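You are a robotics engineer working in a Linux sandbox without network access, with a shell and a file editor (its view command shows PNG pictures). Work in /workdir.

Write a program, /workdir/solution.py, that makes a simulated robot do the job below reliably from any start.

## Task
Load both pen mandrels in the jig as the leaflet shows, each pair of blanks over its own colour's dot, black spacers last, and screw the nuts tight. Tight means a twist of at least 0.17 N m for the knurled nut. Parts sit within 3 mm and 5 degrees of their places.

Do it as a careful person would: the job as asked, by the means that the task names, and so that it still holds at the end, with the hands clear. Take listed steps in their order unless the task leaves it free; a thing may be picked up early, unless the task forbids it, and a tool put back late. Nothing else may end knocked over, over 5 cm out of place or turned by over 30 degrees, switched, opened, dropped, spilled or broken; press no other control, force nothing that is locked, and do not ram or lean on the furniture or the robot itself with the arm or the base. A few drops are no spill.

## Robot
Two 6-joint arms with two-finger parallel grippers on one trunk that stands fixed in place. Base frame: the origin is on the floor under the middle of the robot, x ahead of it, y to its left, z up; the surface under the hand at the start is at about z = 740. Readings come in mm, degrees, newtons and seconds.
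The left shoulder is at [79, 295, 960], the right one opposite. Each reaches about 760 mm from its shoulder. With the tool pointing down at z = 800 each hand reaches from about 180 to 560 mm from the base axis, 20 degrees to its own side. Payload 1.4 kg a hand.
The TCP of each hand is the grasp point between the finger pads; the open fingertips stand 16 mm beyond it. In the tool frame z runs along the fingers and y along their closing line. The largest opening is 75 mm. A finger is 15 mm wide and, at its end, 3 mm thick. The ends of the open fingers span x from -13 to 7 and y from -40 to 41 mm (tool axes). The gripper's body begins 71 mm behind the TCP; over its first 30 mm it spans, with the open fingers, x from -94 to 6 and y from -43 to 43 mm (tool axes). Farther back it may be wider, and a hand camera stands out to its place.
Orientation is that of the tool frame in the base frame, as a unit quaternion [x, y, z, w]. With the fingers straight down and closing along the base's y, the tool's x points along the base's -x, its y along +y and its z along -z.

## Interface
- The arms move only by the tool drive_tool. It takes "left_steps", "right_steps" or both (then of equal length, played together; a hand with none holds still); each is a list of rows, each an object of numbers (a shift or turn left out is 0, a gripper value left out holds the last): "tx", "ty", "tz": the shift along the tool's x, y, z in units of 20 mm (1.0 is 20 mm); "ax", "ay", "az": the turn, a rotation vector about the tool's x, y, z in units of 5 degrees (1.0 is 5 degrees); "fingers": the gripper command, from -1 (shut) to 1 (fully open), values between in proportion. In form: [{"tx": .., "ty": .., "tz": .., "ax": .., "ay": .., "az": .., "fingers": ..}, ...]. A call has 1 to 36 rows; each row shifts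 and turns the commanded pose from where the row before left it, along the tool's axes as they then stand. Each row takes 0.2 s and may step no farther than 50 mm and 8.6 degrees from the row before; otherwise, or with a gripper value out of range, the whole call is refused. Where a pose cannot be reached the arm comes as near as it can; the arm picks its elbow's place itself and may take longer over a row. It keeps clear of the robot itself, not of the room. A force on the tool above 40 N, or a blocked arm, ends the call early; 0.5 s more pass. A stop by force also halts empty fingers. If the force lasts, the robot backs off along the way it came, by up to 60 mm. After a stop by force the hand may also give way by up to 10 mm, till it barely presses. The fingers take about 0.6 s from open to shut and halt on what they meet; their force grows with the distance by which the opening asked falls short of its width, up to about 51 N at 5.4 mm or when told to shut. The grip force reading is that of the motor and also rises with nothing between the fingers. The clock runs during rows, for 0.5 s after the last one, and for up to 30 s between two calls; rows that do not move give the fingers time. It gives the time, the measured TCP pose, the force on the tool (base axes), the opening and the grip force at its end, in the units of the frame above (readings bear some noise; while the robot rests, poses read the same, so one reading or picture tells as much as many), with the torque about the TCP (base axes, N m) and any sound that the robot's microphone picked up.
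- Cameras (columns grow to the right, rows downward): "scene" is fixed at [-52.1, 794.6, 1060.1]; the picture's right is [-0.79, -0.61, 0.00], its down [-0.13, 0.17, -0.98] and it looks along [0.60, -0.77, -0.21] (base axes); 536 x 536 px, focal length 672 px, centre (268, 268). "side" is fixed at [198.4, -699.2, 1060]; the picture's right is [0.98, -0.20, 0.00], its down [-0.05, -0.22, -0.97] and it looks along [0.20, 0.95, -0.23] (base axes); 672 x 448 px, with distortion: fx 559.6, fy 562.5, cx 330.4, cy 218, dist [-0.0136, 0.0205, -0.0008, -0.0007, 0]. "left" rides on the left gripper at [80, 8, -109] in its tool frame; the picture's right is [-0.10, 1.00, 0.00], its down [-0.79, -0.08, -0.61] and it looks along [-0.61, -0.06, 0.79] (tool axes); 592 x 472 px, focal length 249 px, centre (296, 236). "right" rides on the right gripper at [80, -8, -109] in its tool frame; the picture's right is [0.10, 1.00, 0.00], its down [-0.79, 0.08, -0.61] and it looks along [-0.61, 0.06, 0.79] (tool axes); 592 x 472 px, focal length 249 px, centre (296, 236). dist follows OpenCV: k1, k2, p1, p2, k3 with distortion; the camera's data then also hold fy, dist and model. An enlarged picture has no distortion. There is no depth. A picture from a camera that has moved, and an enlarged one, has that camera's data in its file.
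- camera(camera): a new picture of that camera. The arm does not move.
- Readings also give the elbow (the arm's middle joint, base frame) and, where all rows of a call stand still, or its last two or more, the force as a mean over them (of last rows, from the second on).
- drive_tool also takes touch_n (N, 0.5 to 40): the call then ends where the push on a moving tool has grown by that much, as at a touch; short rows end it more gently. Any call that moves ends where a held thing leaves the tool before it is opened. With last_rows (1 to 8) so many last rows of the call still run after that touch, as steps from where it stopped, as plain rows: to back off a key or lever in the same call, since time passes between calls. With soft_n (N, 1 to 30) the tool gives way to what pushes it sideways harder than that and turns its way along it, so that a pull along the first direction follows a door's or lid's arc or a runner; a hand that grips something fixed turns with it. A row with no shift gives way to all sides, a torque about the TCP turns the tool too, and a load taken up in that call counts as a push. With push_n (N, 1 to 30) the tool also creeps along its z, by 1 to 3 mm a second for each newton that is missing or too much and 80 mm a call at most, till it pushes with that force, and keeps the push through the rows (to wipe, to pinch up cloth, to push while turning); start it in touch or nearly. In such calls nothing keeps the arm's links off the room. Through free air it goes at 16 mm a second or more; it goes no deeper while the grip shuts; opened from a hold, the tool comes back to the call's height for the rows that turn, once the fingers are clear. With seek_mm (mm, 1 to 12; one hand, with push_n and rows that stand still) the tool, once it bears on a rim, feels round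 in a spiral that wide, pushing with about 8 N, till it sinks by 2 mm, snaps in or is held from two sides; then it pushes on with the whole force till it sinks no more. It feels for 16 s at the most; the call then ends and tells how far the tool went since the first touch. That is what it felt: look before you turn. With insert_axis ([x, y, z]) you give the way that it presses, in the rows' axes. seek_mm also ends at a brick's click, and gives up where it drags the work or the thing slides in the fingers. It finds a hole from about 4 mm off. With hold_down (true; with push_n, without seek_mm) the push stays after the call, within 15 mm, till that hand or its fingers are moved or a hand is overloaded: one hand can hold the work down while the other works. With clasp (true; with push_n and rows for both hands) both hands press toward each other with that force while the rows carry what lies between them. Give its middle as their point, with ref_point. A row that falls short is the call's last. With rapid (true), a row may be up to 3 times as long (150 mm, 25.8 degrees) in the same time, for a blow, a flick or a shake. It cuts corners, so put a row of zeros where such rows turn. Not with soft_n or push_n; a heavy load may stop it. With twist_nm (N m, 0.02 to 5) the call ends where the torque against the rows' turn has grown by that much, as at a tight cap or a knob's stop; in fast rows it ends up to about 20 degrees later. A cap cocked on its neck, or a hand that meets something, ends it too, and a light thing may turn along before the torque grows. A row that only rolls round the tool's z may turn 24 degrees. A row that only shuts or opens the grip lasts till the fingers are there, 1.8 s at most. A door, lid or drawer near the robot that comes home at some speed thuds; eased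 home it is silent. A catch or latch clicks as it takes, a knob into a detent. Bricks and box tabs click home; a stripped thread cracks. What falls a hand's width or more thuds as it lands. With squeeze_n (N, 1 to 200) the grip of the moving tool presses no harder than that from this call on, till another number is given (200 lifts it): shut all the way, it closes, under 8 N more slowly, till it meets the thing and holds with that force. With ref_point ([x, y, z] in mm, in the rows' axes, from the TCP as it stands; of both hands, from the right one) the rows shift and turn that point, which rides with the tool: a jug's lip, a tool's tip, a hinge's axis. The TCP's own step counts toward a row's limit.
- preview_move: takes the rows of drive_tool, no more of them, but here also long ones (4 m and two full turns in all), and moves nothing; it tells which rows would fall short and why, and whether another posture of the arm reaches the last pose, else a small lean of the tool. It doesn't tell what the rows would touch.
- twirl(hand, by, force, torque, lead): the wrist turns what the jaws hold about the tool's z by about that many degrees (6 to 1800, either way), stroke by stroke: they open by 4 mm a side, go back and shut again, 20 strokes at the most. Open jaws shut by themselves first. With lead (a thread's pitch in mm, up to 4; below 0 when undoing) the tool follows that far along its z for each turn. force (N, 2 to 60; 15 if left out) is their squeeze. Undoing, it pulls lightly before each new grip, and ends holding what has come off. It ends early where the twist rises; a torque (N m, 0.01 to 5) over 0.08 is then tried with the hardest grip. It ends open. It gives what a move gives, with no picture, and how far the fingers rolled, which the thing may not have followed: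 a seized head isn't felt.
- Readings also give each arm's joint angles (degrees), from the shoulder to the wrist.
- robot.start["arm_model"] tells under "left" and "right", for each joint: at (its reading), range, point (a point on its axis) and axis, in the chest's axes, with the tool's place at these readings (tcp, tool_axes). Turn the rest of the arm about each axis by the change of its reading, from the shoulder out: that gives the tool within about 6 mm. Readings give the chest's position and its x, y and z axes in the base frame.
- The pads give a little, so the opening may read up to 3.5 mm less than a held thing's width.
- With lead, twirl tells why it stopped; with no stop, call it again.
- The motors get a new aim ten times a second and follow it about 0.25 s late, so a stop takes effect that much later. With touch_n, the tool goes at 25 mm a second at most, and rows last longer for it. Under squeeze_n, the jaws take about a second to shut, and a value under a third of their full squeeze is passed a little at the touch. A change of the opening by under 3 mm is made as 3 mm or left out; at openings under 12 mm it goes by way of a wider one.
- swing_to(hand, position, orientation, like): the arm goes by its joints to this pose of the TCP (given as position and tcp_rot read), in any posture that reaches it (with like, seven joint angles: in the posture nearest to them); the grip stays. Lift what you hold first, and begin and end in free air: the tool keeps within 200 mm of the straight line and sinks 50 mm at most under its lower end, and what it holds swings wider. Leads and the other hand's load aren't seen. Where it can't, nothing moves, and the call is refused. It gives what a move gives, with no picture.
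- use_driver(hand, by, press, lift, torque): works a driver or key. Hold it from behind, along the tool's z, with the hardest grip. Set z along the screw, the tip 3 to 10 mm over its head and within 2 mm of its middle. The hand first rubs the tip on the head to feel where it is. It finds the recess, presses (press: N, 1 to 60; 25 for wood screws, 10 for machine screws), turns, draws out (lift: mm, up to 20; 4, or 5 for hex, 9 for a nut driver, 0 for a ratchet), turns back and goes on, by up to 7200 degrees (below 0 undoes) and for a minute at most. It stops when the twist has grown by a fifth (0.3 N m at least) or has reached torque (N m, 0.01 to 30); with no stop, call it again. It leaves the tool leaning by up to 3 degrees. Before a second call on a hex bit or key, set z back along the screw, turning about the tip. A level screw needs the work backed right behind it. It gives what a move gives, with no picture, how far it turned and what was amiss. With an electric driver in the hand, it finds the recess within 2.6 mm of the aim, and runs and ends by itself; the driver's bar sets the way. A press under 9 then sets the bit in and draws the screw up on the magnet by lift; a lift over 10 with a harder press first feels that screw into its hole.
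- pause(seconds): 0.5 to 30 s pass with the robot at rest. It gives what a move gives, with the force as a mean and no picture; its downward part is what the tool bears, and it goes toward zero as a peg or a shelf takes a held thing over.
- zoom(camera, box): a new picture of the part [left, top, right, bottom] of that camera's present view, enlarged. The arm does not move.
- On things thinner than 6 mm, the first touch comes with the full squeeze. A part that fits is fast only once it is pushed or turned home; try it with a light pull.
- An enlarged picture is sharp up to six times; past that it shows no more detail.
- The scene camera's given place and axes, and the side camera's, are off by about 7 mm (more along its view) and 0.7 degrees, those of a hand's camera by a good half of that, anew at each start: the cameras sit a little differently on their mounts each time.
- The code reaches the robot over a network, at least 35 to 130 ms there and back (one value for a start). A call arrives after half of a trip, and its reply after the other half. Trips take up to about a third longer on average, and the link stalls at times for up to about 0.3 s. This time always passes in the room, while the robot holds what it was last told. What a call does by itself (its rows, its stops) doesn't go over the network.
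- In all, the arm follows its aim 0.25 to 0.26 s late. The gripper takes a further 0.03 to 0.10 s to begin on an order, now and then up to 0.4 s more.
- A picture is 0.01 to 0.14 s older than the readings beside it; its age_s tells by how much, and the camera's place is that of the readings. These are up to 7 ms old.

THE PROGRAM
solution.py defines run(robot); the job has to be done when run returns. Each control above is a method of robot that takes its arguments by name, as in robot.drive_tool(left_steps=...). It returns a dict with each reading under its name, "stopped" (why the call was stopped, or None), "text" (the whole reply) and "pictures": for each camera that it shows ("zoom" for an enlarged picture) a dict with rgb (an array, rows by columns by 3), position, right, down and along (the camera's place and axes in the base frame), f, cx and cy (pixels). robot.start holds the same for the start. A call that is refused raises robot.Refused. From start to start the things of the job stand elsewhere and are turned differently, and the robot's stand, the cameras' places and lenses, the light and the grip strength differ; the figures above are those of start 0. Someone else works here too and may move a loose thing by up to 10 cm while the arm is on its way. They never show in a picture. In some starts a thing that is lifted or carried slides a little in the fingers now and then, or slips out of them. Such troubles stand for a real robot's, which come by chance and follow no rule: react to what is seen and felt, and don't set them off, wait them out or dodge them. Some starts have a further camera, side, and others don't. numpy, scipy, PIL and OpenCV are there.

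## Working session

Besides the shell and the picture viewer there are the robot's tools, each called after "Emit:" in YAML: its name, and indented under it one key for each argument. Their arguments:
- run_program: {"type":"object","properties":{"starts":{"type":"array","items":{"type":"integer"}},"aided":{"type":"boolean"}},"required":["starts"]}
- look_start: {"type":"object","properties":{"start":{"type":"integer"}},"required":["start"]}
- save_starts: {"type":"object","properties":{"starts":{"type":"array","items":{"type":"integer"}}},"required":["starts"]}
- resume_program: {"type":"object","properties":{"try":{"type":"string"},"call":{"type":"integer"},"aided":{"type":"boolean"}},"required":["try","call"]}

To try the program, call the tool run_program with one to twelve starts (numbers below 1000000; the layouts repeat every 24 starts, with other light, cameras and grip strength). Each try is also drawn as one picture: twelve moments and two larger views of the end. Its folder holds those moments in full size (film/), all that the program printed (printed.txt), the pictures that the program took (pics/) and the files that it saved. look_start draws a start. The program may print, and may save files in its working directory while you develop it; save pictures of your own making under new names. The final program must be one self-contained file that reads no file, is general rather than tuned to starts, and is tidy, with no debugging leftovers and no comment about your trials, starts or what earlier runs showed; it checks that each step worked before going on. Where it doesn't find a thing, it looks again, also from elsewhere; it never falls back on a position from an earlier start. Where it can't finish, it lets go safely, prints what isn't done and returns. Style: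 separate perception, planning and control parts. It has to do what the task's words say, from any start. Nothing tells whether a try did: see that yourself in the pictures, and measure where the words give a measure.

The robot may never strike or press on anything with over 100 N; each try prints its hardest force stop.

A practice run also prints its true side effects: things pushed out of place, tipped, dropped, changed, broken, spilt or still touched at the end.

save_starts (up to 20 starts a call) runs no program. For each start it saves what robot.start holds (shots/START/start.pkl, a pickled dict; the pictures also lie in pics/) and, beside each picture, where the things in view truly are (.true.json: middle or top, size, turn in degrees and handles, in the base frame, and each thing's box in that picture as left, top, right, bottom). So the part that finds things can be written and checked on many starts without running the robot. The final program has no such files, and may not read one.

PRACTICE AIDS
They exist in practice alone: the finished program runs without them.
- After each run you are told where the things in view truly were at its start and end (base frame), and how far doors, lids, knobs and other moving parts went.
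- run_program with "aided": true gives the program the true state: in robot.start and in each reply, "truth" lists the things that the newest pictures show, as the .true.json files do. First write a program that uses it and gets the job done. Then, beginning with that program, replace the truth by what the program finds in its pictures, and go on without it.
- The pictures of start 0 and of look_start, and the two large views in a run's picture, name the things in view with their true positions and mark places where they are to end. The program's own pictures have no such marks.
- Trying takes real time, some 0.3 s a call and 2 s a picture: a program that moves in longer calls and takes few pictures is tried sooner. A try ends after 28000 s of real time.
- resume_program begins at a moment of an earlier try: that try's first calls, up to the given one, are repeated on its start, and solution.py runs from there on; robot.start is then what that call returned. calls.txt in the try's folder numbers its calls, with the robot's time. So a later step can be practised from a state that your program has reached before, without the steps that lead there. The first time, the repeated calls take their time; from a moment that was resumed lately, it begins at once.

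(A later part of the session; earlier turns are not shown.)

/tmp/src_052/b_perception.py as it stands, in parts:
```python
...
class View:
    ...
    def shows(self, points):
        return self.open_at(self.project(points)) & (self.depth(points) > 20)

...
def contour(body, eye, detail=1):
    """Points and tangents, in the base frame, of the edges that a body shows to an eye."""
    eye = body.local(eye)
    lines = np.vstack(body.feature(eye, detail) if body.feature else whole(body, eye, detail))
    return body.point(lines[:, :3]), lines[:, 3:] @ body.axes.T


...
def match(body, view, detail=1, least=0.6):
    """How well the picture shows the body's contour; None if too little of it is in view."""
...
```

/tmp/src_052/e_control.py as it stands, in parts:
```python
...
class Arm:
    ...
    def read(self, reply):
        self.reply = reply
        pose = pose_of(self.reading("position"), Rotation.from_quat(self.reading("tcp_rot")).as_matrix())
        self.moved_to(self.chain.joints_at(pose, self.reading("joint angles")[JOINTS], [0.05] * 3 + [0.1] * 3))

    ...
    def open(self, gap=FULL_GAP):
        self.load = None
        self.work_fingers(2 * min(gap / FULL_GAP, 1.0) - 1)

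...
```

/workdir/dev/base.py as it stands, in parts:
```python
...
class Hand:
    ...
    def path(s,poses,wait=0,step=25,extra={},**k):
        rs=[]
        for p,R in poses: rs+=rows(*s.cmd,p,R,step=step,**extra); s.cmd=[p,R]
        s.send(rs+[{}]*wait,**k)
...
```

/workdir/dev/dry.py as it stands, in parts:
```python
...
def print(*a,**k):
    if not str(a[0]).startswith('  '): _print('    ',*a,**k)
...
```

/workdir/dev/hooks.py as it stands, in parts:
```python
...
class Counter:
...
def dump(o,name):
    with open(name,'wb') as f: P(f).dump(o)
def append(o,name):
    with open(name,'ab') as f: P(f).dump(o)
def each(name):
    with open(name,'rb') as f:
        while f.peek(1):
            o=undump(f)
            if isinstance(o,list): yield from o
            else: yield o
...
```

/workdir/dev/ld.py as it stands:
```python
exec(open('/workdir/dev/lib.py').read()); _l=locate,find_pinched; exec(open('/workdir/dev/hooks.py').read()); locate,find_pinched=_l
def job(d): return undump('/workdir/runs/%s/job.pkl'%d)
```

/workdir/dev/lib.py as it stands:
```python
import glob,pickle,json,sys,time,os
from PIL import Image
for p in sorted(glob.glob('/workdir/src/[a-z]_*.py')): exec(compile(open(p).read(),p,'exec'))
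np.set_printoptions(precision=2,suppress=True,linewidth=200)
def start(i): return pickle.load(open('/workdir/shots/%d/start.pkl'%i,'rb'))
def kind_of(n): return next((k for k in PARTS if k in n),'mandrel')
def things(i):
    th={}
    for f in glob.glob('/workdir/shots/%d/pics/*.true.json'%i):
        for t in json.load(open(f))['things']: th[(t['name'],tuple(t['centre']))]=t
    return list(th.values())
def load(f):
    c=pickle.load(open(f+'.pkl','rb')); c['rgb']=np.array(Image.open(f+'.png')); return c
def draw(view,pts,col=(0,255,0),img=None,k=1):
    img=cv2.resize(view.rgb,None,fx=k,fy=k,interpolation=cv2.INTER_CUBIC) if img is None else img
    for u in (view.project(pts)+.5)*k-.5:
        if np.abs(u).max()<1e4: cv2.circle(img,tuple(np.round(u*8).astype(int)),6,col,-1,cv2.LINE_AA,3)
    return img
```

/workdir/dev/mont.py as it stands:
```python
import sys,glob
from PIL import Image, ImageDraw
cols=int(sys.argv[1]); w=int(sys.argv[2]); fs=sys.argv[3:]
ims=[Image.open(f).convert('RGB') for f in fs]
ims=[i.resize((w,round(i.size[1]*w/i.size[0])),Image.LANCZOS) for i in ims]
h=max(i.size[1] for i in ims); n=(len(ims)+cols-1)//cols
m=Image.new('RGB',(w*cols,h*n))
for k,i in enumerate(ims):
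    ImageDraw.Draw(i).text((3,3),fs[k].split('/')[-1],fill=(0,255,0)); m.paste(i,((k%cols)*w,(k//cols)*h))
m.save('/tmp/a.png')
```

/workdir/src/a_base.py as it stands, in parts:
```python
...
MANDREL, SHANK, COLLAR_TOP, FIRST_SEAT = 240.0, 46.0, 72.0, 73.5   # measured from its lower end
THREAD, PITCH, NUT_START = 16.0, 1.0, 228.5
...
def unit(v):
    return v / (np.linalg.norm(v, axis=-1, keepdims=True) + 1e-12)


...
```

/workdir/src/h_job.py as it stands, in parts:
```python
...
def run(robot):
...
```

View /tmp/a.png

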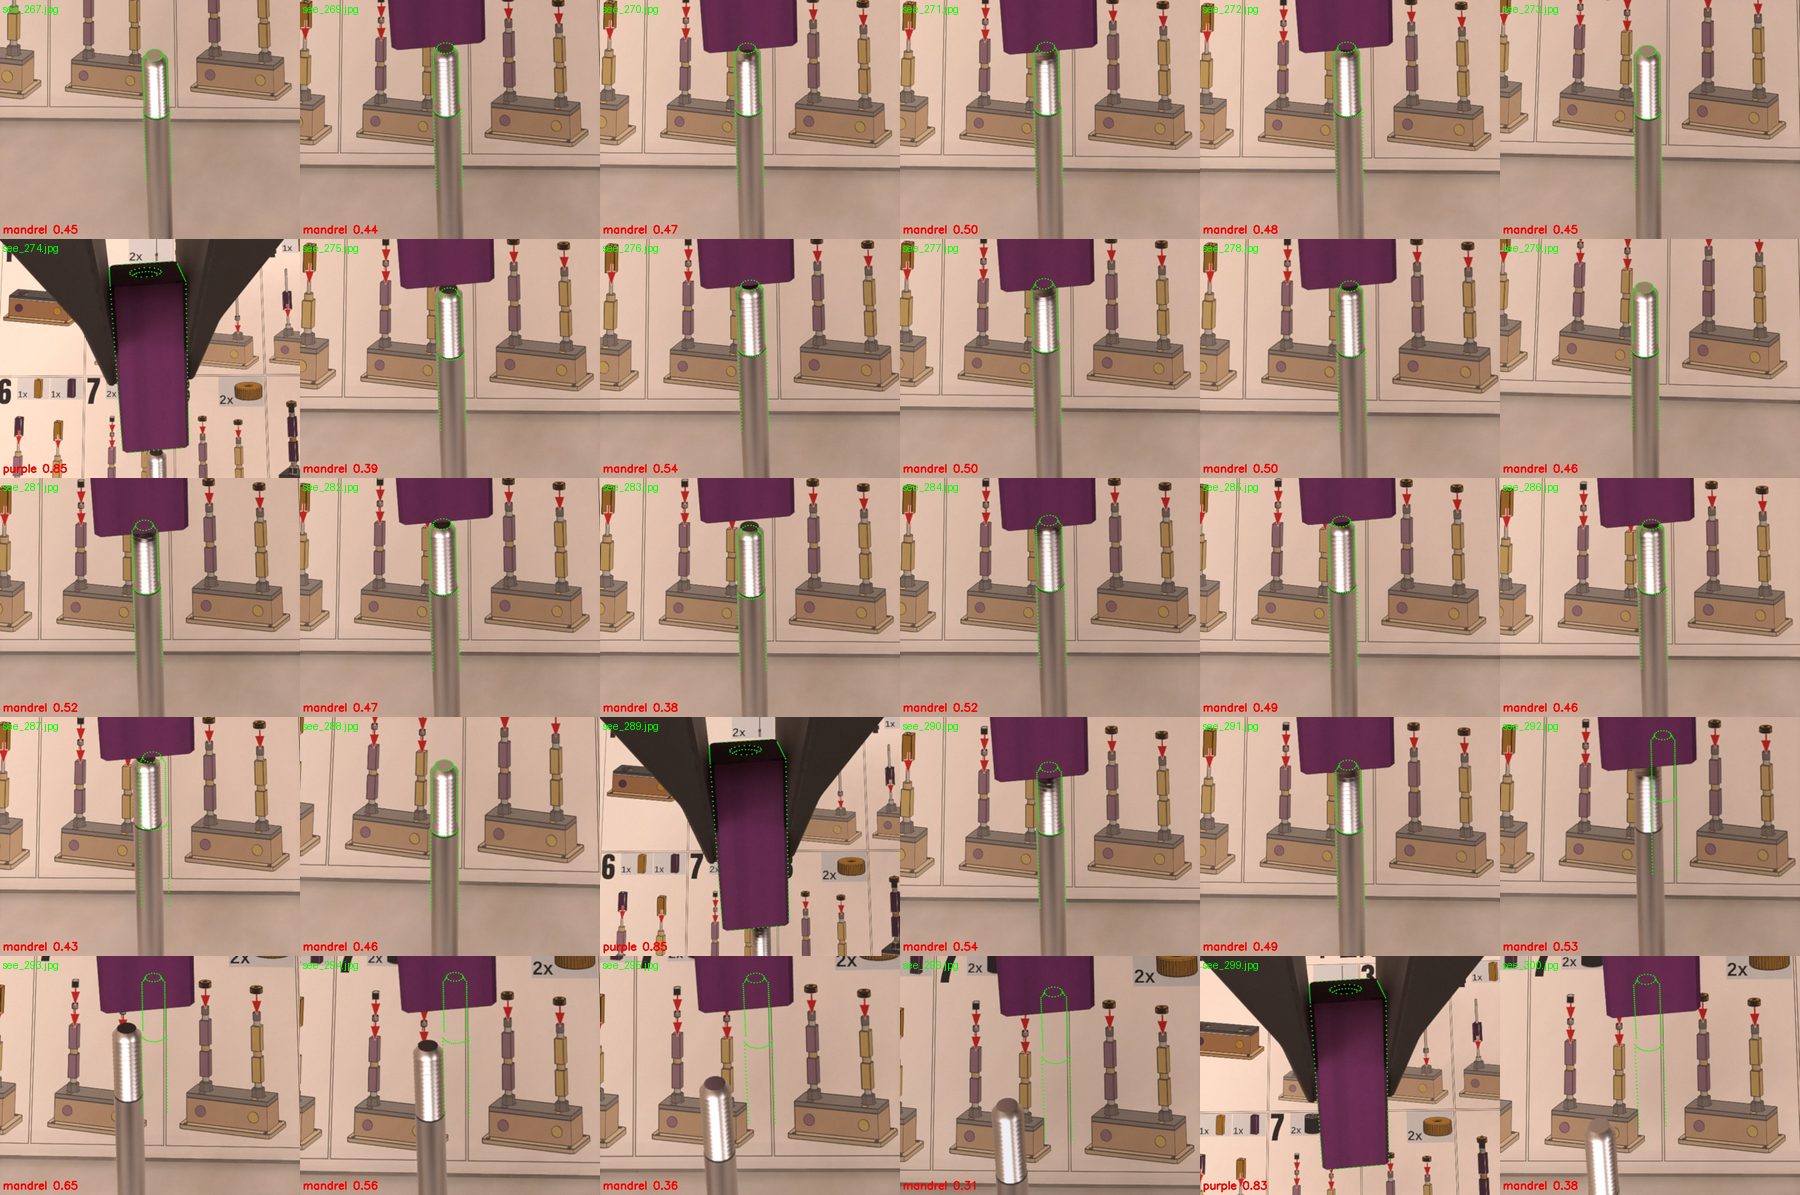

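```bash
cd /workdir; sed -n 420,560p src/b_perception.py; grep -n "def combined" -A22 src/*; grep -n "class Stack" -A55 src/*; du -sh runs | tail -1; ls -d runs/05[2-9]* runs/060* | wc -l
```

```text
    pixels = view.project(mandrel.point(np.vstack([arc(7.5, z, 8)[:, :3] for z in (60, 64, 68)])))
    own = np.median(sample(view.rgb, pixels).mean(-1))
    return own < 0.32 * np.percentile(view.rgb[::6, ::6].mean(-1), 90)


def pinched(mandrel, pinch, hinge, held_at, swing=0.0, spin=0.0):
    """A mandrel laid flat between the pads, through the pinch; swung about the hinge, and spun."""
    axis = mandrel.axes[:, 2]
    axes = turned(swing * hinge) @ turned(np.degrees((axis @ hinge) * np.cross(hinge, axis))) @ mandrel.axes @ yawed(spin)
    return replace(mandrel, at=pinch - held_at * axes[:, 2], axes=axes)


def freedom(mandrel, pinch, hinge, sideways):
    """The ways in which the pads let a mandrel move, each as far as is likely."""
    axis = mandrel.axes[:, 2]
    side = np.cross(hinge, axis)
    turns = np.array([2.5 * hinge, 0.5 * side, 5 * axis])
    return np.block([[np.array([3 * axis, sideways * side, 0.5 * hinge]), np.zeros((3, 3))],
                     [np.radians(np.cross(turns, mandrel.middle - pinch)), turns]])


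def find_pinched(mandrel, pinch, hinge, view, holds, swings, spins):
    """A held mandrel that may have slid through the pinch, swung about the hinge and rolled between the pads."""
    coarse = view.reduced(min(1.0, 2.0 * view.depth(mandrel.middle) / view.focal))

    def best(trials, count):
        return sorted(trials, key=lambda trial: 0.003 * np.linalg.norm(trial.local(pinch)[:2]) - trial.score
                      + 0.2 * np.linalg.norm(trial.axes[:, 2] - mandrel.axes[:, 2]))[:count]

    def rated(trial):
        return replace(trial, score=slide(trial, coarse, 3).score)

    def fitted(trial, sideways):
        for each, reaches, detail in (coarse, (4, 3, 2), 2), (view, (3, 2, 2), 3):
            trial = fit(trial, [each], freedom(trial, pinch, hinge, sideways), reaches, detail)
        return replace(trial, score=(match(trial, view, 3, 0.5) or 0.0) * looks_black(trial, view))

    trials = [pinched(mandrel, pinch, hinge, *pair) for pair in product(holds, swings)]
    trials = best([rated(trial) for trial in trials if view.shows(trial.point(SHANK * UP))], 6)
    trials = best([rated(replace(trial, axes=trial.axes @ yawed(spin))) for trial in trials for spin in spins], 5)
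    return (best([fitted(*pair) for pair in product(trials, (1, 6))], 1) or [replace(mandrel, score=0.0)])[0]


def shows_bare_rod(mandrel, pinch, view):
    """Whether the view shows nothing but rod far under the pinch."""
    rod = rod_of(mandrel, mandrel.local(pinch)[2] - 63)
    return slide(rod, view.reduced(min(1.0, 2.5 * view.depth(pinch) / view.focal)), 14, 1 + evenly(0.24, 0.06)).score > 0.75


@dataclass
class Fix:
    """A body as one look found it; its place is less sure along the line of sight than across it."""
    body: Body
    sight: np.ndarray
    along: float = 1.0

    def weight(self, blur):
        """blur is how far the hand's readings may have strayed since the look."""
        across, along = 0.12 ** 2 + blur ** 2, self.along ** 2 + blur ** 2
        return np.eye(3) / across + np.outer(self.sight, self.sight) * (1 / along - 1 / across)


def combined(fixes, blur=0.8):
    """The body of the last fix, moved to the place that fits them all."""
    weights = np.array([fix.weight(blur * (fix is not fixes[-1])) for fix in fixes])
    places = np.array([fix.body.middle for fix in fixes])
    trust = np.ones(len(fixes))
    for _ in range(4):
        place = np.linalg.solve(np.einsum("n,nij->ij", trust, weights), np.einsum("n,nij,nj->i", trust, weights, places))
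        trust = 1 / (1 + np.einsum("ni,nij,nj->n", places - place, weights, places - place) / 5)
    return fixes[-1].body.moved(place - places[-1])


# ---- Colours ---------------------------------------------------------------------------

def tint(colour):
    """Brightness, yellowness and purpleness of a colour given as logarithms over the table's."""
    red, green, blue = np.moveaxis(colour, -1, 0)
    return (red + green + blue) / 3, (red + green) / 2 - blue, (red + blue) / 2 - green


def is_bare(light, yellow, purple):
    """Whether a tint is that of the table, lit or in shade."""
    return (light > -0.58) & (np.abs(yellow) < 0.17) & (np.abs(purple) < 0.08)


def table_colour(view):
    """The commonest pale, plain colour in the view."""
    colour = view.edges.colour[::6, ::6].reshape(-1, 3)
    light, yellow, purple = tint(colour)
    plain = np.linalg.norm(view.edges.direction[::6, ::6], axis=-1).ravel() < 0.3
    pale = plain & (light > np.percentile(light, 90) - 0.45) & (yellow < 0.4) & (np.abs(purple) < 0.15)
    return np.median(colour[pale] if pale.sum() > 20 else colour, 0)


def colour_of(body, view):
    """The tint of a part against the table round it."""
    radius, height = PARTS[body.kind]
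    toward = bearing(body.local(view.eye))
    inside = np.vstack([arc((radius + BORE_MOUTH) / 2, height, 10)]
                       + [arc(radius * 0.9, height * z, 5, toward, 55) for z in (0.3, 0.5, 0.7)])
    pixels = view.project(body.point(inside[:, :3]))
    shown = view.open_at(pixels)
    own = np.median(sample(view.edges.colour, pixels[shown] if shown.any() else pixels), 0)
    table = table_colour(view)
    rim = view.project(body.at + np.vstack([arc(radius + gap, 0, 16)[:, :3] for gap in (5, 11)]))
    around = sample(view.edges.colour, rim)
    bare = is_bare(*tint(around - table))
    return (*tint(own - (np.median(around[bare], 0) if bare.sum() > 5 else table)), bare.mean())


def kinds_for(light, yellow, purple):
    if yellow > 0.38 and purple < 0.05:
        return ("brass", "nut", "yellow")
    if purple > 0.17 and yellow < 0.2:
        return ("purple",)
    if abs(purple) < 0.14 and -0.25 < yellow < 0.33:
        return ("spacer",) if light < -0.8 else ("steel",)
    return ()


# ---- Finding the loose parts -----------------------------------------------------------

def ring_kernel(radius):
    """Weights that sum up the edge directions round a circle."""
    half = int(radius + 2)
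    x, y = np.meshgrid(*[np.arange(-half, half + 1.0)] * 2)
    band = np.maximum(0, 1 - np.abs(np.hypot(x, y) - radius) / 1.2)
    angle = 2 * np.arctan2(y, x)
    return [(band * wave(angle) / band.sum()).astype(np.float32) for wave in (np.cos, np.sin)]


def round_marks(view, height, cell=0.8, range_=520.0):
    """Pixels where a bore or a small round face may lie on a level plane."""
    border = np.stack(np.meshgrid(*[np.linspace(0, n, 24) for n in view.size]), -1).reshape(-1, 2)
    ground = view.at_height(border, height)
    ground = ground[level_distance(ground, view.eye) < range_]
    if len(ground) < 20:
        return np.zeros((0, 2))
    xs, ys = (np.arange(ground[:, k].min() - 10, ground[:, k].max() + 10, cell) for k in (0, 1))
    corner = np.array([xs[0], ys[0], height]) - view.eye
src/b_perception.py:482:def combined(fixes, blur=0.8):
src/b_perception.py-483-    """The body of the last fix, moved to the place that fits them all."""
src/b_perception.py-484-    weights = np.array([fix.weight(blur * (fix is not fixes[-1])) for fix in fixes])
src/b_perception.py-485-    places = np.array([fix.body.middle for fix in fixes])
src/b_perception.py-486-    trust = np.ones(len(fixes))
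src/b_perception.py-487-    for _ in range(4):
src/b_perception.py-488-        place = np.linalg.solve(np.einsum("n,nij->ij", trust, weights), np.einsum("n,nij,nj->i", trust, weights, places))
src/b_perception.py-489-        trust = 1 / (1 + np.einsum("ni,nij,nj->n", places - place, weights, places - place) / 5)
src/b_perception.py-490-    return fixes[-1].body.moved(place - places[-1])
src/b_perception.py-491-
src/b_perception.py-492-
src/b_perception.py-493-# ---- Colours ---------------------------------------------------------------------------
src/b_perception.py-494-
src/b_perception.py-495-def tint(colour):
src/b_perception.py-496-    """Brightness, yellowness and purpleness of a colour given as logarithms over the table's."""
src/b_perception.py-497-    red, green, blue = np.moveaxis(colour, -1, 0)
src/b_perception.py-498-    return (red + green + blue) / 3, (red + green) / 2 - blue, (red + blue) / 2 - green
src/b_perception.py-499-
src/b_perception.py-500-
src/b_perception.py-501-def is_bare(light, yellow, purple):
src/b_perception.py-502-    """Whether a tint is that of the table, lit or in shade."""
src/b_perception.py-503-    return (light > -0.58) & (np.abs(yellow) < 0.17) & (np.abs(purple) < 0.08)
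src/b_perception.py-504-
src/d_planning.py:538:class Stack:
src/d_planning.py-539-    """One socket of the jig and what stands in it, from the mandrel up."""
src/d_planning.py-540-
src/d_planning.py-541-    def __init__(self, jig, side):
src/d_planning.py-542-        self.colour, self.bodies = jig.colours[side > 0], []
src/d_planning.py-543-        self.socket = jig.point([0, side * SOCKET_OFFSET, JIG_HEIGHT])
src/d_planning.py-544-        self.threaded = self.tight = False               # the state of its nut
src/d_planning.py-545-
src/d_planning.py-546-    @property
src/d_planning.py-547-    def needs(self):
src/d_planning.py-548-        """The kind of thing that comes next; None when all are on."""
src/d_planning.py-549-        kind = (*ORDER, None)[len(self.bodies)]
src/d_planning.py-550-        return self.colour if kind == "blank" else kind
src/d_planning.py-551-
src/d_planning.py-552-    @property
src/d_planning.py-553-    def filled(self):
src/d_planning.py-554-        """How high up the mandrel its parts reach."""
src/d_planning.py-555-        return FIRST_SEAT + sum(part.height for part in self.bodies[1:])
src/d_planning.py-556-
src/d_planning.py-557-    @property
src/d_planning.py-558-    def thread_start(self):
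src/d_planning.py-559-        """Where a nut rests before it is turned."""
src/d_planning.py-560-        return self.bodies[0].point(NUT_START * UP)
src/d_planning.py-561-
src/d_planning.py-562-    def shift(self, change):
src/d_planning.py-563-        for body in self.bodies:
src/d_planning.py-564-            body.at = body.at + change
src/d_planning.py-565-
src/d_planning.py-566-    def entry(self, body):
src/d_planning.py-567-        """Where the body's lower face meets the socket or the rod."""
src/d_planning.py-568-        return self.bodies[0].top if self.bodies and body.kind != "mandrel" else self.socket
src/d_planning.py-569-
src/d_planning.py-570-    def seat(self, body):
src/d_planning.py-571-        if body.kind == "mandrel":
src/d_planning.py-572-            return self.socket - (SHANK + SOCKET_DEPTH) * UP
src/d_planning.py-573-        return self.bodies[0].point(self.filled * UP)
src/d_planning.py-574-
src/d_planning.py-575-
src/d_planning.py-576-@dataclass(eq=False)
src/d_planning.py-577-class Transfer:
src/d_planning.py-578-    """One arm takes a body with a grip and brings it to a stack, to a spot on the table, or only upright."""
src/d_planning.py-579-    arm: object
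src/d_planning.py-580-    body: Body
src/d_planning.py-581-    grip: Grip
src/d_planning.py-582-    taking: float                                        # azimuths, in the body's and in the goal's axes
src/d_planning.py-583-    leaving: float
src/d_planning.py-584-    goal: object
src/d_planning.py-585-    cost: float
src/d_planning.py-586-
src/d_planning.py-587-
src/d_planning.py-588-def best_transfer(arm, body, grips, taking, leaving, goal):
src/d_planning.py-589-    """The cheapest pairing of the costs of taking a body and of leaving it."""
src/d_planning.py-590-    costs = taking[:, :, None] + leaving[:, None, :]
src/d_planning.py-591-    if body.kind == "mandrel":                           # its hexagon has to meet the socket's
src/d_planning.py-592-        costs = costs + np.where((AZIMUTHS[:, None] - AZIMUTHS) % 60 == 0, 0, np.inf)
src/d_planning.py-593-    grip, first, second = np.unravel_index(costs.argmin(), costs.shape)
36G	runs
42
```

```bash
cd /workdir; cat > dev/ev_eng.py <<'E'
import glob,re,sys,collections
rows=[]
for d in sorted(glob.glob('/workdir/runs/04[0-9]_start*')+glob.glob('/workdir/runs/05[0-9]_start*')+glob.glob('/workdir/runs/06[0-9]_start*')):
    try: L=open(d+'/detail.txt').read().split('\n')
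    except: continue
    cur=None
    for l in L:
        if l.startswith('  >'):
            p=l.split(); m=re.search(r'tilt (\d+)',l); cur=dict(run=d.split('/')[-1],kind=p[1],tilt=m and int(m[1]),eng=[],apart=None); rows.append(cur)
        elif cur and l.startswith('   engage'):
            m=re.match(r'\s+engage (\S+) \[(.*?)\]',l); cur['eng'].append((float(m[1]),round(float(m[2].split()[2]),1)))
        elif cur and l.startswith('   apart'): cur['apart']=float(l.split()[1])
        elif cur and l.startswith('   lowered'): cur['low']=l.split()[1]+'/'+l.split()[3]
rows=[r for r in rows if r['eng']]
print(len(rows))
c=collections.Counter((r['kind'] if r['kind'] in('steel','brass','spacer','nut') else 'blank',min(len(r['eng']),3)) for r in rows); print(sorted(c.items()))
c=collections.Counter((r['kind'] if r['kind'] in('steel','brass','spacer','nut') else 'blank',r.get('low','/').split('/')[1],r['apart']==0) for r in rows if r['apart'] is not None); print(sorted(c.items()))
for r in rows:
    if len(r['eng'])>1: print(r['run'],r['kind'],r['tilt'],r['eng'],r['apart'])
E
python3 dev/ev_eng.py
```

```text
937
[(('blank', 1), 253), (('blank', 2), 14), (('blank', 3), 15), (('brass', 1), 128), (('brass', 3), 3), (('nut', 1), 110), (('nut', 2), 3), (('nut', 3), 3), (('spacer', 1), 116), (('spacer', 2), 1), (('spacer', 3), 3), (('steel', 1), 279), (('steel', 2), 4), (('steel', 3), 5)]
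[(('blank', '155', False), 60), (('blank', '156', False), 90), (('blank', '156', True), 2), (('blank', '93', False), 26), (('blank', '94', False), 97), (('blank', '94', True), 5), (('brass', '105', False), 33), (('brass', '105', True), 1), (('brass', '106', False), 97), (('spacer', '32', False), 118), (('spacer', '32', True), 1), (('steel', '166', False), 144), (('steel', '166', True), 1), (('steel', '167', False), 19), (('steel', '43', False), 13), (('steel', '44', False), 111)]
040_start14 steel 45 [(-0.4, -0.9), (-1.5, -1.6), (-0.4, -7.5)] 0.5
040_start15 purple 37 [(-0.4, 1.3), (-1.5, -9.9)] 0.7
040_start16 yellow 48 [(-0.4, -2.4), (-1.5, -1.9), (-0.4, -1.8), (-3.0, -1.0), (1.5, -11.8)] 2.0
040_start18 yellow 48 [(-0.4, 0.2), (-1.5, 0.3), (-0.4, 0.9), (-3.0, -3.9), (1.5, -2.5), (-0.4, -0.0), (-1.5, -2.2), (-0.4, -0.1), (-3.0, -0.1), (1.5, -2.3), (-0.4, -2.9), (-1.5, -2.1), (-0.4, -0.3), (-3.0, -1.4), (1.5, -0.9), (-0.4, -1.9), (-1.5, -1.6), (-0.4, -0.8), (-3.0, -1.2), (1.5, -2.0)] None
041_start45 brass 45 [(-0.4, 0.1), (-1.5, 1.1), (-0.4, -9.8)] 0.4
044_start51 brass 39 [(-0.4, -2.5), (-1.5, -0.4), (-0.4, -10.9)] 0.6
044_start54 purple 48 [(-0.4, -2.7), (-1.5, -0.6), (-0.4, -11.8)] 1.5
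044_start54 nut 45 [(-0.4, -1.6), (-1.5, -1.4), (-0.4, -8.3)] None
045_start57 purple 48 [(-0.4, -2.3), (-1.5, -3.0), (-0.4, -9.1)] 0.7
045_start57 yellow 37 [(-0.4, 0.8), (-1.5, -7.3)] 1.0
045_start58 yellow 57 [(-0.4, -2.8), (-1.5, -7.4)] 0.4
045_start59 purple 43 [(-0.4, 2.0), (-1.5, -9.7)] 0.4
045_start60 purple 48 [(-0.4, -1.6), (-1.5, -1.7), (-0.4, -1.3), (-3.0, -1.5), (1.5, -10.0)] 1.4
045_start62 steel 39 [(-0.4, -1.2), (-1.5, -9.2)] 0.4
045_start62 steel 49 [(-0.4, -1.3), (-1.5, -1.7), (-0.4, -1.5), (-3.0, -14.3)] 3.1
045_start65 spacer 45 [(-0.4, -1.0), (-1.5, -0.9), (-0.4, -6.0)] 0.2
045_start66 yellow 48 [(-0.4, -1.8), (-1.5, -2.7), (-0.4, -8.8)] 0.9
045_start66 brass 45 [(-0.4, -0.7), (-1.5, -1.5), (-0.4, -1.7), (-3.0, -1.9), (1.5, -10.7)] 0.9
045_start66 purple 48 [(-0.4, -1.5), (-1.5, -1.0), (-0.4, -1.9), (-3.0, -1.4), (1.5, -9.9)] 0.3
046_start69 steel 45 [(-0.4, 0.2), (-1.5, -0.4), (-0.4, -0.2), (-3.0, -0.1), (1.5, -7.2)] 0.7
046_start69 spacer 45 [(-0.4, -0.1), (-1.5, -0.4), (-0.4, -0.4), (-3.0, -0.6), (1.5, -0.7), (-0.4, -0.8), (-1.5, -0.5), (-0.4, -0.6), (-3.0, -0.5), (1.5, -0.4), (-0.4, -0.7), (-1.5, -0.7), (-0.4, -0.5), (-3.0, -0.5), (1.5, -0.4), (-0.4, -0.3), (-1.5, -0.5), (-0.4, -0.4), (-3.0, -0.4), (1.5, -0.6)] None
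046_start69 spacer 45 [(-0.4, 0.1), (-1.5, -0.3), (-0.4, -0.4), (-3.0, -0.3), (1.5, -2.7), (-0.4, -0.4), (-1.5, -0.1), (-0.4, -0.3), (-3.0, -0.6), (1.5, -5.3)] 1.4
046_start71 yellow 57 [(-0.4, -0.9), (-1.5, -1.1), (-0.4, -2.1), (-3.0, -0.5), (1.5, -4.6)] 3.5
046_start72 steel 45 [(-0.4, -2.2), (-1.5, -3.9), (-0.4, -6.5)] 0.3
046_start74 steel 45 [(-0.4, -1.6), (-1.5, -1.8), (-0.4, -1.4), (-3.0, -1.6), (1.5, -1.8), (-0.4, -2.0), (-1.5, -1.8), (-0.4, -2.1), (-3.0, -2.1), (1.5, -11.0)] 0.8
046_start75 steel 45 [(-0.4, -3.5), (-1.5, -6.8)] 1.0
046_start75 purple 48 [(-0.4, 0.1), (-1.5, -0.1), (-0.4, -3.5), (-3.0, -0.1), (1.5, -4.2), (-0.4, -10.0)] 0.3
046_start77 nut 45 [(-0.4, -2.4), (-1.5, -2.5), (-0.4, -8.4)] None
046_start78 yellow 48 [(-0.4, -3.5), (-1.5, -0.8), (-0.4, -1.0), (-3.0, -0.8), (1.5, -8.0)] 0.9
046_start78 spacer 45 [(-0.4, -4.2), (-1.5, -6.8)] 0.4
050_start71 yellow 57 [(-0.4, -0.9), (-1.5, 0.3), (-0.4, -9.5)] 1.2
052_start83 purple 43 [(-0.4, 1.9), (-0.4, -9.6)] 0.3
052_start84 purple 43 [(-0.4, 0.5), (-0.4, -8.8)] 0.8
052_start85 yellow 48 [(-0.4, -1.2), (-0.4, -1.3), (1.4, -5.9)] 2.1
052_start86 steel 45 [(-0.4, -3.3), (-0.4, -5.3)] 2.1
052_start86 steel 45 [(-0.4, -4.5), (-0.4, -6.8)] 2.0
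052_start87 nut 45 [(-0.4, -1.2), (-0.4, -5.4)] None
052_start88 purple 48 [(-0.4, -0.9), (-0.4, -7.6)] 0.3
052_start88 nut 45 [(-0.4, -3.3), (-0.4, -10.2)] None
052_start89 yellow 48 [(-0.4, 1.2), (-0.4, -6.2)] 0.5
052_start89 yellow 48 [(-0.4, -0.5), (-0.4, -9.6)] 1.0
052_start90 purple 48 [(-0.4, -1.0), (-0.4, -1.4), (1.4, -9.5)] 1.8
056_start94 purple 48 [(-0.4, -1.6), (-0.4, -9.3)] 0.4
056_start98 purple 48 [(-0.4, -1.2), (-0.4, -10.5)] 1.6
060_start106 purple 48 [(-0.4, -2.2), (-0.4, -4.1), (1.4, -5.2)] 1.3
060_start106 yellow 57 [(-0.4, -4.3), (-0.4, -9.5)] 0.4
060_start107 nut 45 [(-0.4, -2.6), (-0.4, -5.7)] None
060_start108 nut 45 [(-0.4, -2.3), (-0.4, -2.7), (1.4, -11.0)] None
060_start109 purple 30 [(-0.4, 2.9), (-0.4, 3.0), (1.4, 2.8), (-2.2, -3.5)] None
060_start112 yellow 48 [(-0.4, -3.6), (-0.4, -6.9)] 0.6
060_start115 yellow 48 [(-0.4, -2.6), (-0.4, -6.3)] 0.4
```

```bash
cd /workdir; df -h . | tail -1; cat > dev/ev_tip0.py <<'E'
exec(open('/workdir/dev/ld.py').read())
import sys
rows=[]
for d in sorted(glob.glob('/workdir/runs/05[26]_start*')+glob.glob('/workdir/runs/060_start*')):
    for s in each(d+'/sees.pkl'):
        _,n,body,f,v,a,k=s
        if body.kind=='mandrel' and (body.pivot or 0)>MANDREL-THREAD and not k:
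            sight=unit(f.middle-v.eye); dlt=f.middle-body.middle; lat=v.axes[:,0]@dlt; up=np.cross(sight,v.axes[:,0])@dlt
            pts=contour(f,v.eye,3)[0]
            rows.append((d.split('/')[-1],n,a[0],f.score,lat,up,dlt@sight,v.shows(pts).mean()))
pickle.dump(rows,open('/tmp/tiprows.pkl','wb'))
for r in (8,5,12):
    R=np.array([x[3:] for x in rows if x[2]==r]); print(r,len(R))
    for j,nm in enumerate(('score','lat','up','along','shown')): print('  ',nm,np.percentile(R[:,j],[0,.3,1,5,50,95,99,99.7,100]).round(2))
for x in rows:
    if x[3]<.33 or (x[2]==5 and np.hypot(x[4],x[5])>2.5) or np.hypot(x[4],x[5])>8: print(x[:3],np.round(x[3:],2))
E
time python3 dev/ev_tip0.py
```

```text
/dev/vda        252G   38G   44G  46% /
8 436
   score [0.16 0.16 0.26 0.46 0.59 0.7  0.78 0.79 0.82]
   lat [-7.41 -4.43 -3.46 -2.11  0.03  2.26  4.77  6.32  7.24]
   up [-7.22 -5.93 -3.37 -2.25 -0.43  1.05  2.45  5.92  7.73]
   along [-10.19  -6.45  -3.86  -1.52   0.07   3.76   5.32   6.2    6.92]
   shown [0.7 1.  1.  1.  1.  1.  1.  1.  1. ]
5 1392
   score [0.17 0.29 0.36 0.51 0.72 0.85 0.87 0.88 0.89]
   lat [-5.14 -4.35 -2.99 -1.75 -0.02  1.75  2.99  3.7   4.75]
   up [-3.17 -2.   -1.19 -0.75  0.03  1.23  1.87  4.79  6.08]
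   along [-9.32 -5.27 -4.7  -1.96  0.09  1.49  4.15  6.02 14.21]
   shown [0.5  0.55 0.72 0.81 1.   1.   1.   1.   1.  ]
12 408
   score [0.   0.23 0.65 0.76 0.85 0.92 0.94 0.95 0.95]
   lat [-2.99 -2.74 -2.57 -1.9  -0.14  1.43  1.98  2.74  4.54]
   up [-2.16 -1.86 -1.41 -1.11 -0.01  0.75  1.18  1.53  9.26]
   along [-6.09 -3.1  -2.17 -1.16  0.68  2.11  2.71  2.84  2.96]
   shown [0.28 0.53 0.59 0.67 1.   1.   1.   1.   1.  ]
('052_start81', 54, 5) [ 0.79  2.49  0.61 -0.28  1.  ]
('052_start81', 78, 5) [ 0.37  2.34 -1.62 -1.67  0.94]
('052_start81', 80, 5) [ 0.57 -5.14  1.67  0.35  0.73]
('052_start81', 82, 5) [ 0.38  3.15 -1.27  1.13  0.86]
('052_start81', 83, 5) [ 0.56 -4.35  1.53  4.66  0.77]
('052_start81', 135, 5) [0.6  3.02 1.64 2.19 1.  ]
('052_start81', 137, 5) [0.64 3.5  0.49 1.98 1.  ]
('052_start83', 186, 5) [ 0.71 -2.87 -0.65 -3.77  0.99]
('052_start83', 244, 5) [ 0.56  2.7   0.49 -1.51  0.83]
('052_start83', 245, 5) [ 0.54 -2.72 -0.24  0.36  0.92]
('052_start83', 261, 5) [0.61 2.71 1.45 1.32 0.8 ]
('052_start84', 108, 5) [ 0.62 -3.47  3.64 -4.85  0.72]
('052_start85', 78, 5) [ 0.61 -4.44 -2.38 10.5   1.  ]
('052_start85', 97, 5) [ 0.82 -2.99  0.49  0.    1.  ]
('052_start85', 117, 5) [ 0.7  -4.47  1.58  2.94  1.  ]
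('052_start87', 189, 5) [ 0.4  -4.34  1.06  0.51  0.78]
('052_start88', 63, 5) [ 0.7   3.23  0.7  -0.66  1.  ]
('052_start88', 80, 5) [ 0.57 -3.   -0.61  0.66  1.  ]
('052_start88', 81, 5) [ 0.52  2.58  0.26 -0.28  1.  ]
('052_start88', 201, 8) [ 0.28 -2.54 -1.86 -2.    1.  ]
('052_start88', 203, 5) [0.74 2.55 1.5  2.44 1.  ]
('052_start89', 80, 5) [0.53 2.59 0.37 5.84 1.  ]
('052_start90', 117, 5) [0.53 2.1  1.69 5.36 0.83]
('052_start90', 118, 5) [ 0.64 -2.43 -0.94 -2.66  1.  ]
('052_start91', 74, 12) [ 0.    4.54  1.41 -6.09  0.28]
('056_start102', 82, 5) [ 0.68 -2.72 -0.66  1.71  1.  ]
('056_start103', 86, 5) [ 0.58  2.87 -0.56  0.73  0.94]
('056_start103', 103, 5) [ 0.86 -2.76 -0.25  0.42  1.  ]
('056_start104', 89, 5) [ 0.69 -3.52  0.26  0.79  1.  ]
('056_start98', 158, 5) [0.85 3.74 0.59 0.65 1.  ]
('056_start99', 90, 5) [ 0.78  2.98  0.99 -5.01  1.  ]
('060_start106', 89, 5) [0.75 2.5  0.11 1.17 0.93]
('060_start106', 124, 5) [0.78 3.39 1.4  1.25 1.  ]
('060_start106', 125, 5) [ 0.77 -3.25 -0.78 -0.42  1.  ]
('060_start107', 92, 5) [ 0.77  2.79  0.54 -3.33  1.  ]
('060_start107', 101, 5) [ 0.8   3.49  1.22 -3.23  1.  ]
('060_start108', 101, 5) [ 0.81 -2.51  0.53 -0.27  1.  ]
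('060_start109', 225, 5) [ 0.4  -4.36 -3.17 -4.82  0.98]
('060_start109', 226, 5) [0.62 3.96 3.26 5.7  0.66]
('060_start109', 227, 5) [ 0.44 -3.64  0.13 -9.32  0.78]
('060_start109', 228, 5) [0.46 3.34 0.25 0.07 0.78]
('060_start109', 229, 5) [ 0.46 -3.86 -2.07 -4.26  0.94]
('060_start109', 230, 5) [ 0.58  4.75  2.07 -0.96  0.68]
('060_start109', 260, 12) [ 0.27  1.84 -0.4   1.    1.  ]
('060_start109', 292, 5) [ 0.53 -3.47  6.08  7.97  0.52]
('060_start109', 293, 5) [ 0.65 -1.5   5.32 14.21  0.5 ]
('060_start109', 294, 5) [ 0.56 -1.66  5.03 10.38  0.52]
('060_start109', 295, 5) [ 0.36 -2.23  5.12 -1.73  0.54]
('060_start109', 296, 5) [ 0.31 -1.34  1.72 -5.18  0.62]
('060_start109', 297, 5) [ 0.32 -0.19  2.02 -4.15  0.6 ]
('060_start109', 298, 8) [ 0.26  0.18  1.88 -3.64  0.7 ]
('060_start109', 300, 5) [ 0.38 -0.26  5.63 -5.13  0.51]
('060_start109', 301, 5) [ 0.25  2.38  1.64 -2.2   0.73]
('060_start109', 302, 8) [ 0.16 -7.41  7.23  6.92  1.  ]
('060_start109', 303, 8) [ 0.16  4.11 -7.22 -6.71  1.  ]
('060_start109', 304, 8) [0.16 0.44 7.73 3.38 1.  ]
('060_start109', 315, 8) [ 0.22  7.24 -6.42  6.51  1.  ]
('060_start109', 316, 8) [ 0.26 -0.91  2.93  0.54  1.  ]
('060_start109', 318, 5) [ 0.17 -1.15  0.11 -2.17  1.  ]
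('060_start109', 319, 8) [ 0.26  6.6  -4.83  4.12  1.  ]
('060_start109', 321, 5) [ 0.33  4.65 -0.17  1.46  1.  ]
('060_start109', 323, 5) [ 0.28 -0.03 -0.62  1.24  1.  ]
('060_start109', 324, 5) [ 0.32  0.1  -2.79 -8.09  1.  ]
('060_start109', 325, 5) [0.29 0.45 2.42 4.15 0.97]
('060_start109', 326, 5) [ 0.27 -0.74 -0.   -1.53  1.  ]
('060_start109', 327, 5) [ 0.3   1.26 -0.51  0.    1.  ]
('060_start109', 328, 5) [ 0.3  -2.35 -2.91  2.07  1.  ]
('060_start109', 329, 12) [ 0.22  0.92  9.26 -0.38  1.  ]
('060_start110', 134, 5) [ 0.86 -0.08  2.64 -4.31  1.  ]
('060_start112', 61, 5) [ 0.79  3.26  1.33 -0.32  0.97]
('060_start113', 166, 5) [ 0.76 -2.76 -0.34 -0.6   1.  ]
('060_start115', 105, 5) [0.81 3.74 0.75 0.03 1.  ]
('060_start115', 128, 5) [0.67 3.17 0.15 1.75 1.  ]
('060_start115', 131, 5) [ 0.6  -3.29 -0.7   0.17  0.97]
('060_start115', 168, 5) [ 0.85  2.55 -0.16 -0.25  1.  ]
real	1m6.008s
user	0m58.801s
sys	0m3.878s
```

```bash
cd /workdir; python3 - <<'E'
import pickle,subprocess
rows=pickle.load(open('/tmp/tiprows.pkl','rb'))
R=sorted([x for x in rows if x[0]!='060_start109'],key=lambda x:x[3])[:24]
print([(x[0],x[1],x[2],round(x[3],2)) for x in R])
subprocess.run(['python3','dev/mont.py','6','300']+['runs/%s/see_%03d.jpg'%x[:2] for x in R])
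E
```

```text
[('052_start91', 74, 12, 0.0), ('052_start88', 201, 8, 0.28), ('052_start86', 245, 5, 0.34), ('052_start86', 247, 5, 0.36), ('056_start96', 155, 5, 0.36), ('052_start81', 78, 5, 0.37), ('052_start81', 82, 5, 0.38), ('052_start85', 76, 8, 0.38), ('052_start81', 84, 5, 0.38), ('052_start87', 189, 5, 0.4), ('052_start81', 79, 5, 0.41), ('060_start124', 176, 5, 0.41), ('052_start85', 115, 8, 0.41), ('056_start97', 50, 8, 0.42), ('060_start124', 173, 8, 0.42), ('060_start112', 160, 8, 0.44), ('060_start108', 258, 8, 0.44), ('060_start124', 175, 5, 0.44), ('052_start84', 106, 8, 0.44), ('060_start107', 159, 8, 0.44), ('052_start91', 72, 5, 0.44), ('052_start81', 81, 5, 0.44), ('052_start87', 198, 8, 0.45), ('060_start105', 155, 8, 0.45)]
```

View /tmp/a.png

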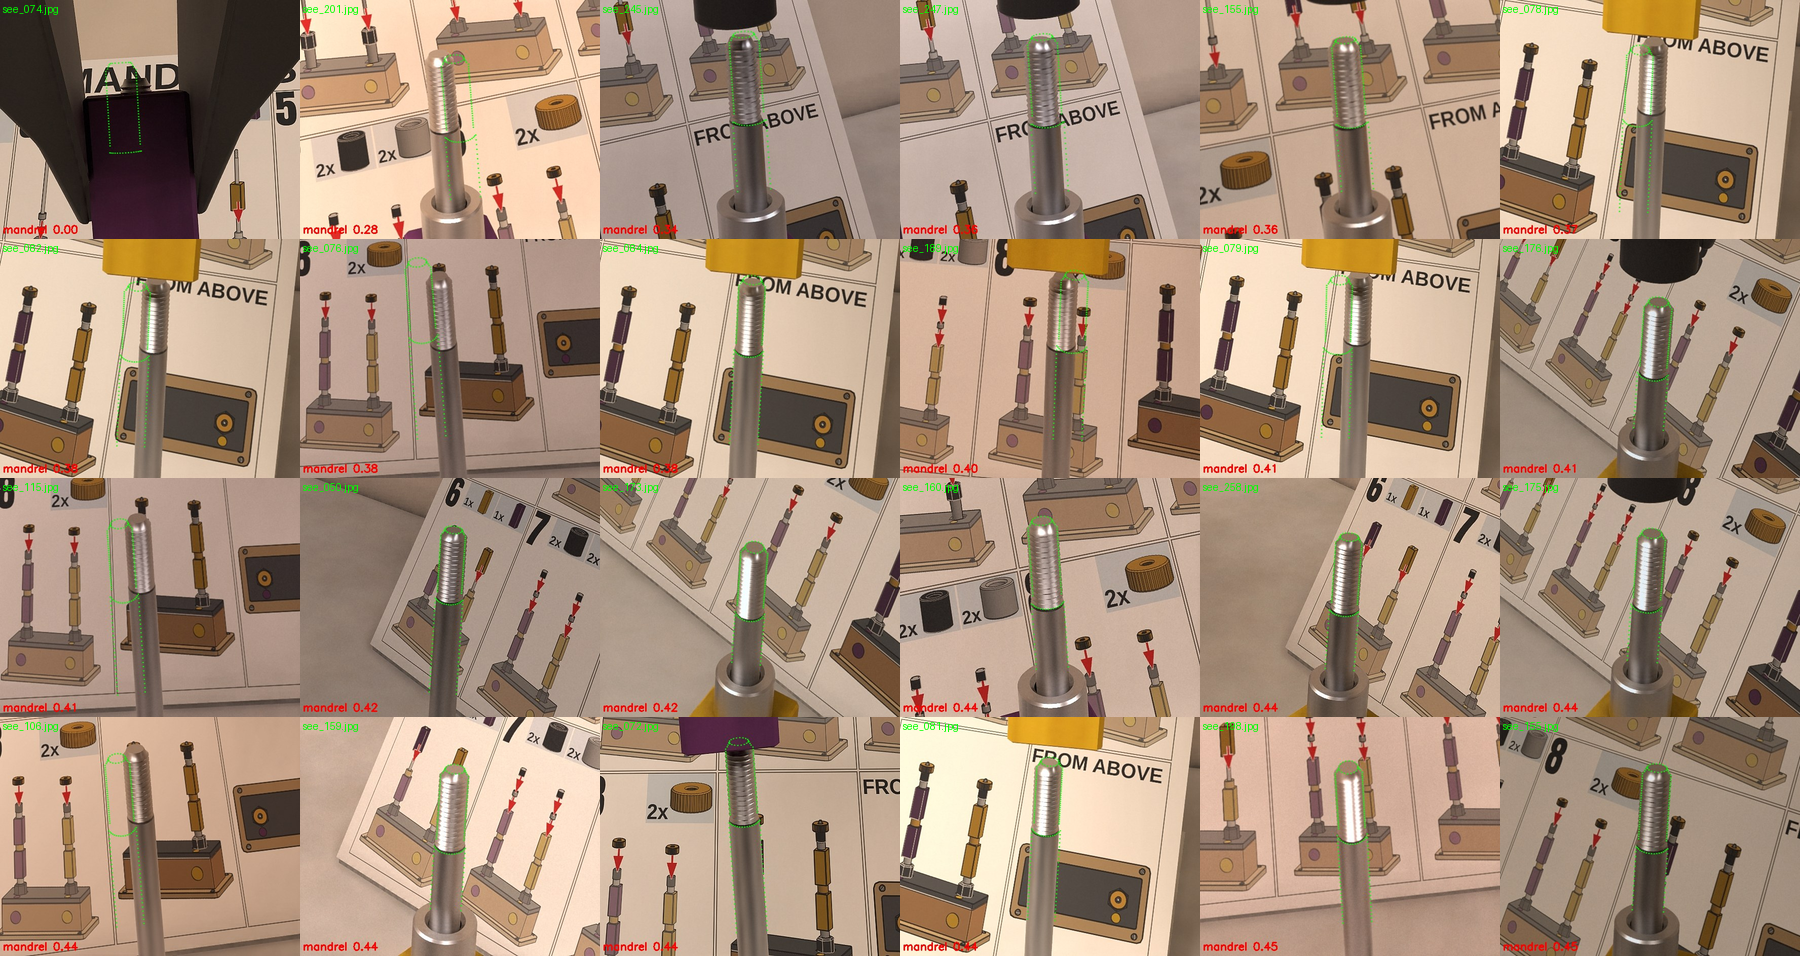

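```bash
cd /workdir; cat dev/lib.py | head -30; cat > dev/ev_tip1.py <<'E'
exec(open('/workdir/dev/ld.py').read())
import sys
rows=pickle.load(open('/tmp/tiprows.pkl','rb')); rng=np.random.default_rng(0)
want={x[:2] for x in rows if x[2] in(5,8) and (x[3]<.56 or np.hypot(x[4],x[5])>2.8 or rng.random()<.1)}
print(len(want))
if os.path.exists('/tmp/tips.pkl'): os.remove('/tmp/tips.pkl')
for d in sorted({w[0] for w in want}):
    for s in each('/workdir/runs/'+d+'/sees.pkl'):
        if (d,s[1]) in want: append((d,*s[1:]),'/tmp/tips.pkl')
E
time python3 dev/ev_tip1.py; ls -la /tmp/tips.pkl; sed -n 1,221p src/a_base.py | sed -n 1,120p
```

```text
import glob,pickle,json,sys,time,os
from PIL import Image
for p in sorted(glob.glob('/workdir/src/[a-z]_*.py')): exec(compile(open(p).read(),p,'exec'))
np.set_printoptions(precision=2,suppress=True,linewidth=200)
def start(i): return pickle.load(open('/workdir/shots/%d/start.pkl'%i,'rb'))
def kind_of(n): return next((k for k in PARTS if k in n),'mandrel')
def things(i):
    th={}
    for f in glob.glob('/workdir/shots/%d/pics/*.true.json'%i):
        for t in json.load(open(f))['things']: th[(t['name'],tuple(t['centre']))]=t
    return list(th.values())
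def load(f):
    c=pickle.load(open(f+'.pkl','rb')); c['rgb']=np.array(Image.open(f+'.png')); return c
def draw(view,pts,col=(0,255,0),img=None,k=1):
    img=cv2.resize(view.rgb,None,fx=k,fy=k,interpolation=cv2.INTER_CUBIC) if img is None else img
    for u in (view.project(pts)+.5)*k-.5:
        if np.abs(u).max()<1e4: cv2.circle(img,tuple(np.round(u*8).astype(int)),6,col,-1,cv2.LINE_AA,3)
    return img
492
-rw-r--r-- 1 agent agent 337301898 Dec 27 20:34 /tmp/tips.pkl
"""Load two pen mandrels in their jig and screw the nuts tight.

Lengths are in mm and angles in degrees, in the robot's base frame.  The file has four parts:
perception, the arms' calibration, planning and control, followed by the job itself.
"""
from contextlib import suppress
from copy import copy
from dataclasses import dataclass, field, replace
from functools import cached_property, partial
from itertools import combinations, product, starmap

import cv2
import numpy as np
from scipy.sparse.csgraph import dijkstra
from scipy.spatial.transform import Rotation

# ======================================================================================
# Dimensions of the kit and of the hand
# ======================================================================================

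TABLE = 740.0
AREA = ((190.0, 760.0), (-680.0, 680.0))                         # the table within the arms' reach
UP = np.array([0.0, 0.0, 1.0])

PARTS = {"steel": (6.5, 11.0), "brass": (8.0, 12.0), "spacer": (7.5, 16.0), "nut": (12.5, 11.0),
         "yellow": (9.5, 50.0), "purple": (9.5, 50.0)}           # half width and height
BLANKS = ("yellow", "purple")
COUNTS = {"mandrel": 2, "steel": 4, "brass": 2, "spacer": 2, "nut": 2, "yellow": 2, "purple": 2}
ORDER = ("mandrel", "steel", "blank", "brass", "blank", "steel", "spacer", "nut")
WEIGHTS = {"steel": 0.08, "brass": 0.16, "spacer": 0.1, "nut": 0.4, "yellow": 0.2, "purple": 0.2, "mandrel": 2.0}
CHAMFERS = {"steel": 0.45, "brass": 0.5, "spacer": 0.5, "nut": 0.9}
BLANK_CHAMFERS = (1.1, 0.6)                              # along it, and round its ends
BORE, BORE_MOUTH = 3.3, 4.15

JIG_HEIGHT, JIG_HALF, JIG_FOOT = 67.0, (33.0, 85.0), (47.0, 99.0)
SOCKET_OFFSET, SOCKET_MOUTH, DOT_OFFSET, DOT_RADIUS = 55.0, 13.3, 23.5, 6.5
RACK_HEIGHT, RACK_HALF, RACK_FOOT, RACK_PITCH = 56.0, (56.0, 23.0), (80.0, 36.0), 68.0
FOOT_HEIGHT, RACK_SEAT = 8.0, 11.0
SOCKET_DEPTH = 10.0
HEX_PLAY = 4.0                                           # by how much the nut will turn a mandrel in its socket

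MANDREL, SHANK, COLLAR_TOP, FIRST_SEAT = 240.0, 46.0, 72.0, 73.5   # measured from its lower end
THREAD, PITCH, NUT_START = 16.0, 1.0, 228.5
ROD_RADIUS, COLLAR_FLAT, SHANK_RADIUS, SHANK_END = 3.1, 11.0, 8.75, 7.7

HEIGHTS = {"jig": JIG_HEIGHT, "rack": RACK_HEIGHT, "socket": 0.0, "mandrel": MANDREL,
           **{kind: height for kind, (_, height) in PARTS.items()}}

FULL_GAP = 75.0


class Trouble(Exception):
    """A step did not work."""


class Unseen(Trouble):
    """A look did not show what it should."""


class Slid(Unseen):
    """A mandrel has slid through the fingers."""


class Barred(Trouble):
    """An arm finds no way to a pose."""


class Stopped(Trouble):
    """The robot ended a move early."""


class Short(Stopped, Barred):
    """The robot found a pose to be out of its reach."""


class Retry(Trouble):
    """A step did not work, but the map is still right."""


class Hopeless(Exception):
    """The job can't be finished."""


# ======================================================================================
# Geometry
# ======================================================================================

def unit(v):
    return v / (np.linalg.norm(v, axis=-1, keepdims=True) + 1e-12)


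def turned(vector):
    """Matrices of rotation vectors that are given in degrees."""
    vector = np.asarray(vector, float)
    flat = Rotation.from_rotvec(np.radians(vector.reshape(-1, 3))).as_matrix()
    return flat.reshape(vector.shape + (3,))


def turn_of(matrix):
    """Rotation vectors, in degrees, of matrices."""
    flat = Rotation.from_matrix(matrix.reshape(-1, 3, 3)).as_rotvec(degrees=True)
    return flat.reshape(matrix.shape[:-1])


def yawed(angle):
    return turned(np.multiply.outer(angle, UP))


def heading(angle):
    return yawed(angle)[..., 0]


def bearing(v):
    return np.degrees(np.arctan2(v[..., 1], v[..., 0]))


def wrap(angle, period=360.0):
    return (angle + period / 2) % period - period / 2


real	1m5.510s
user	0m58.526s
sys	0m2.816s
```

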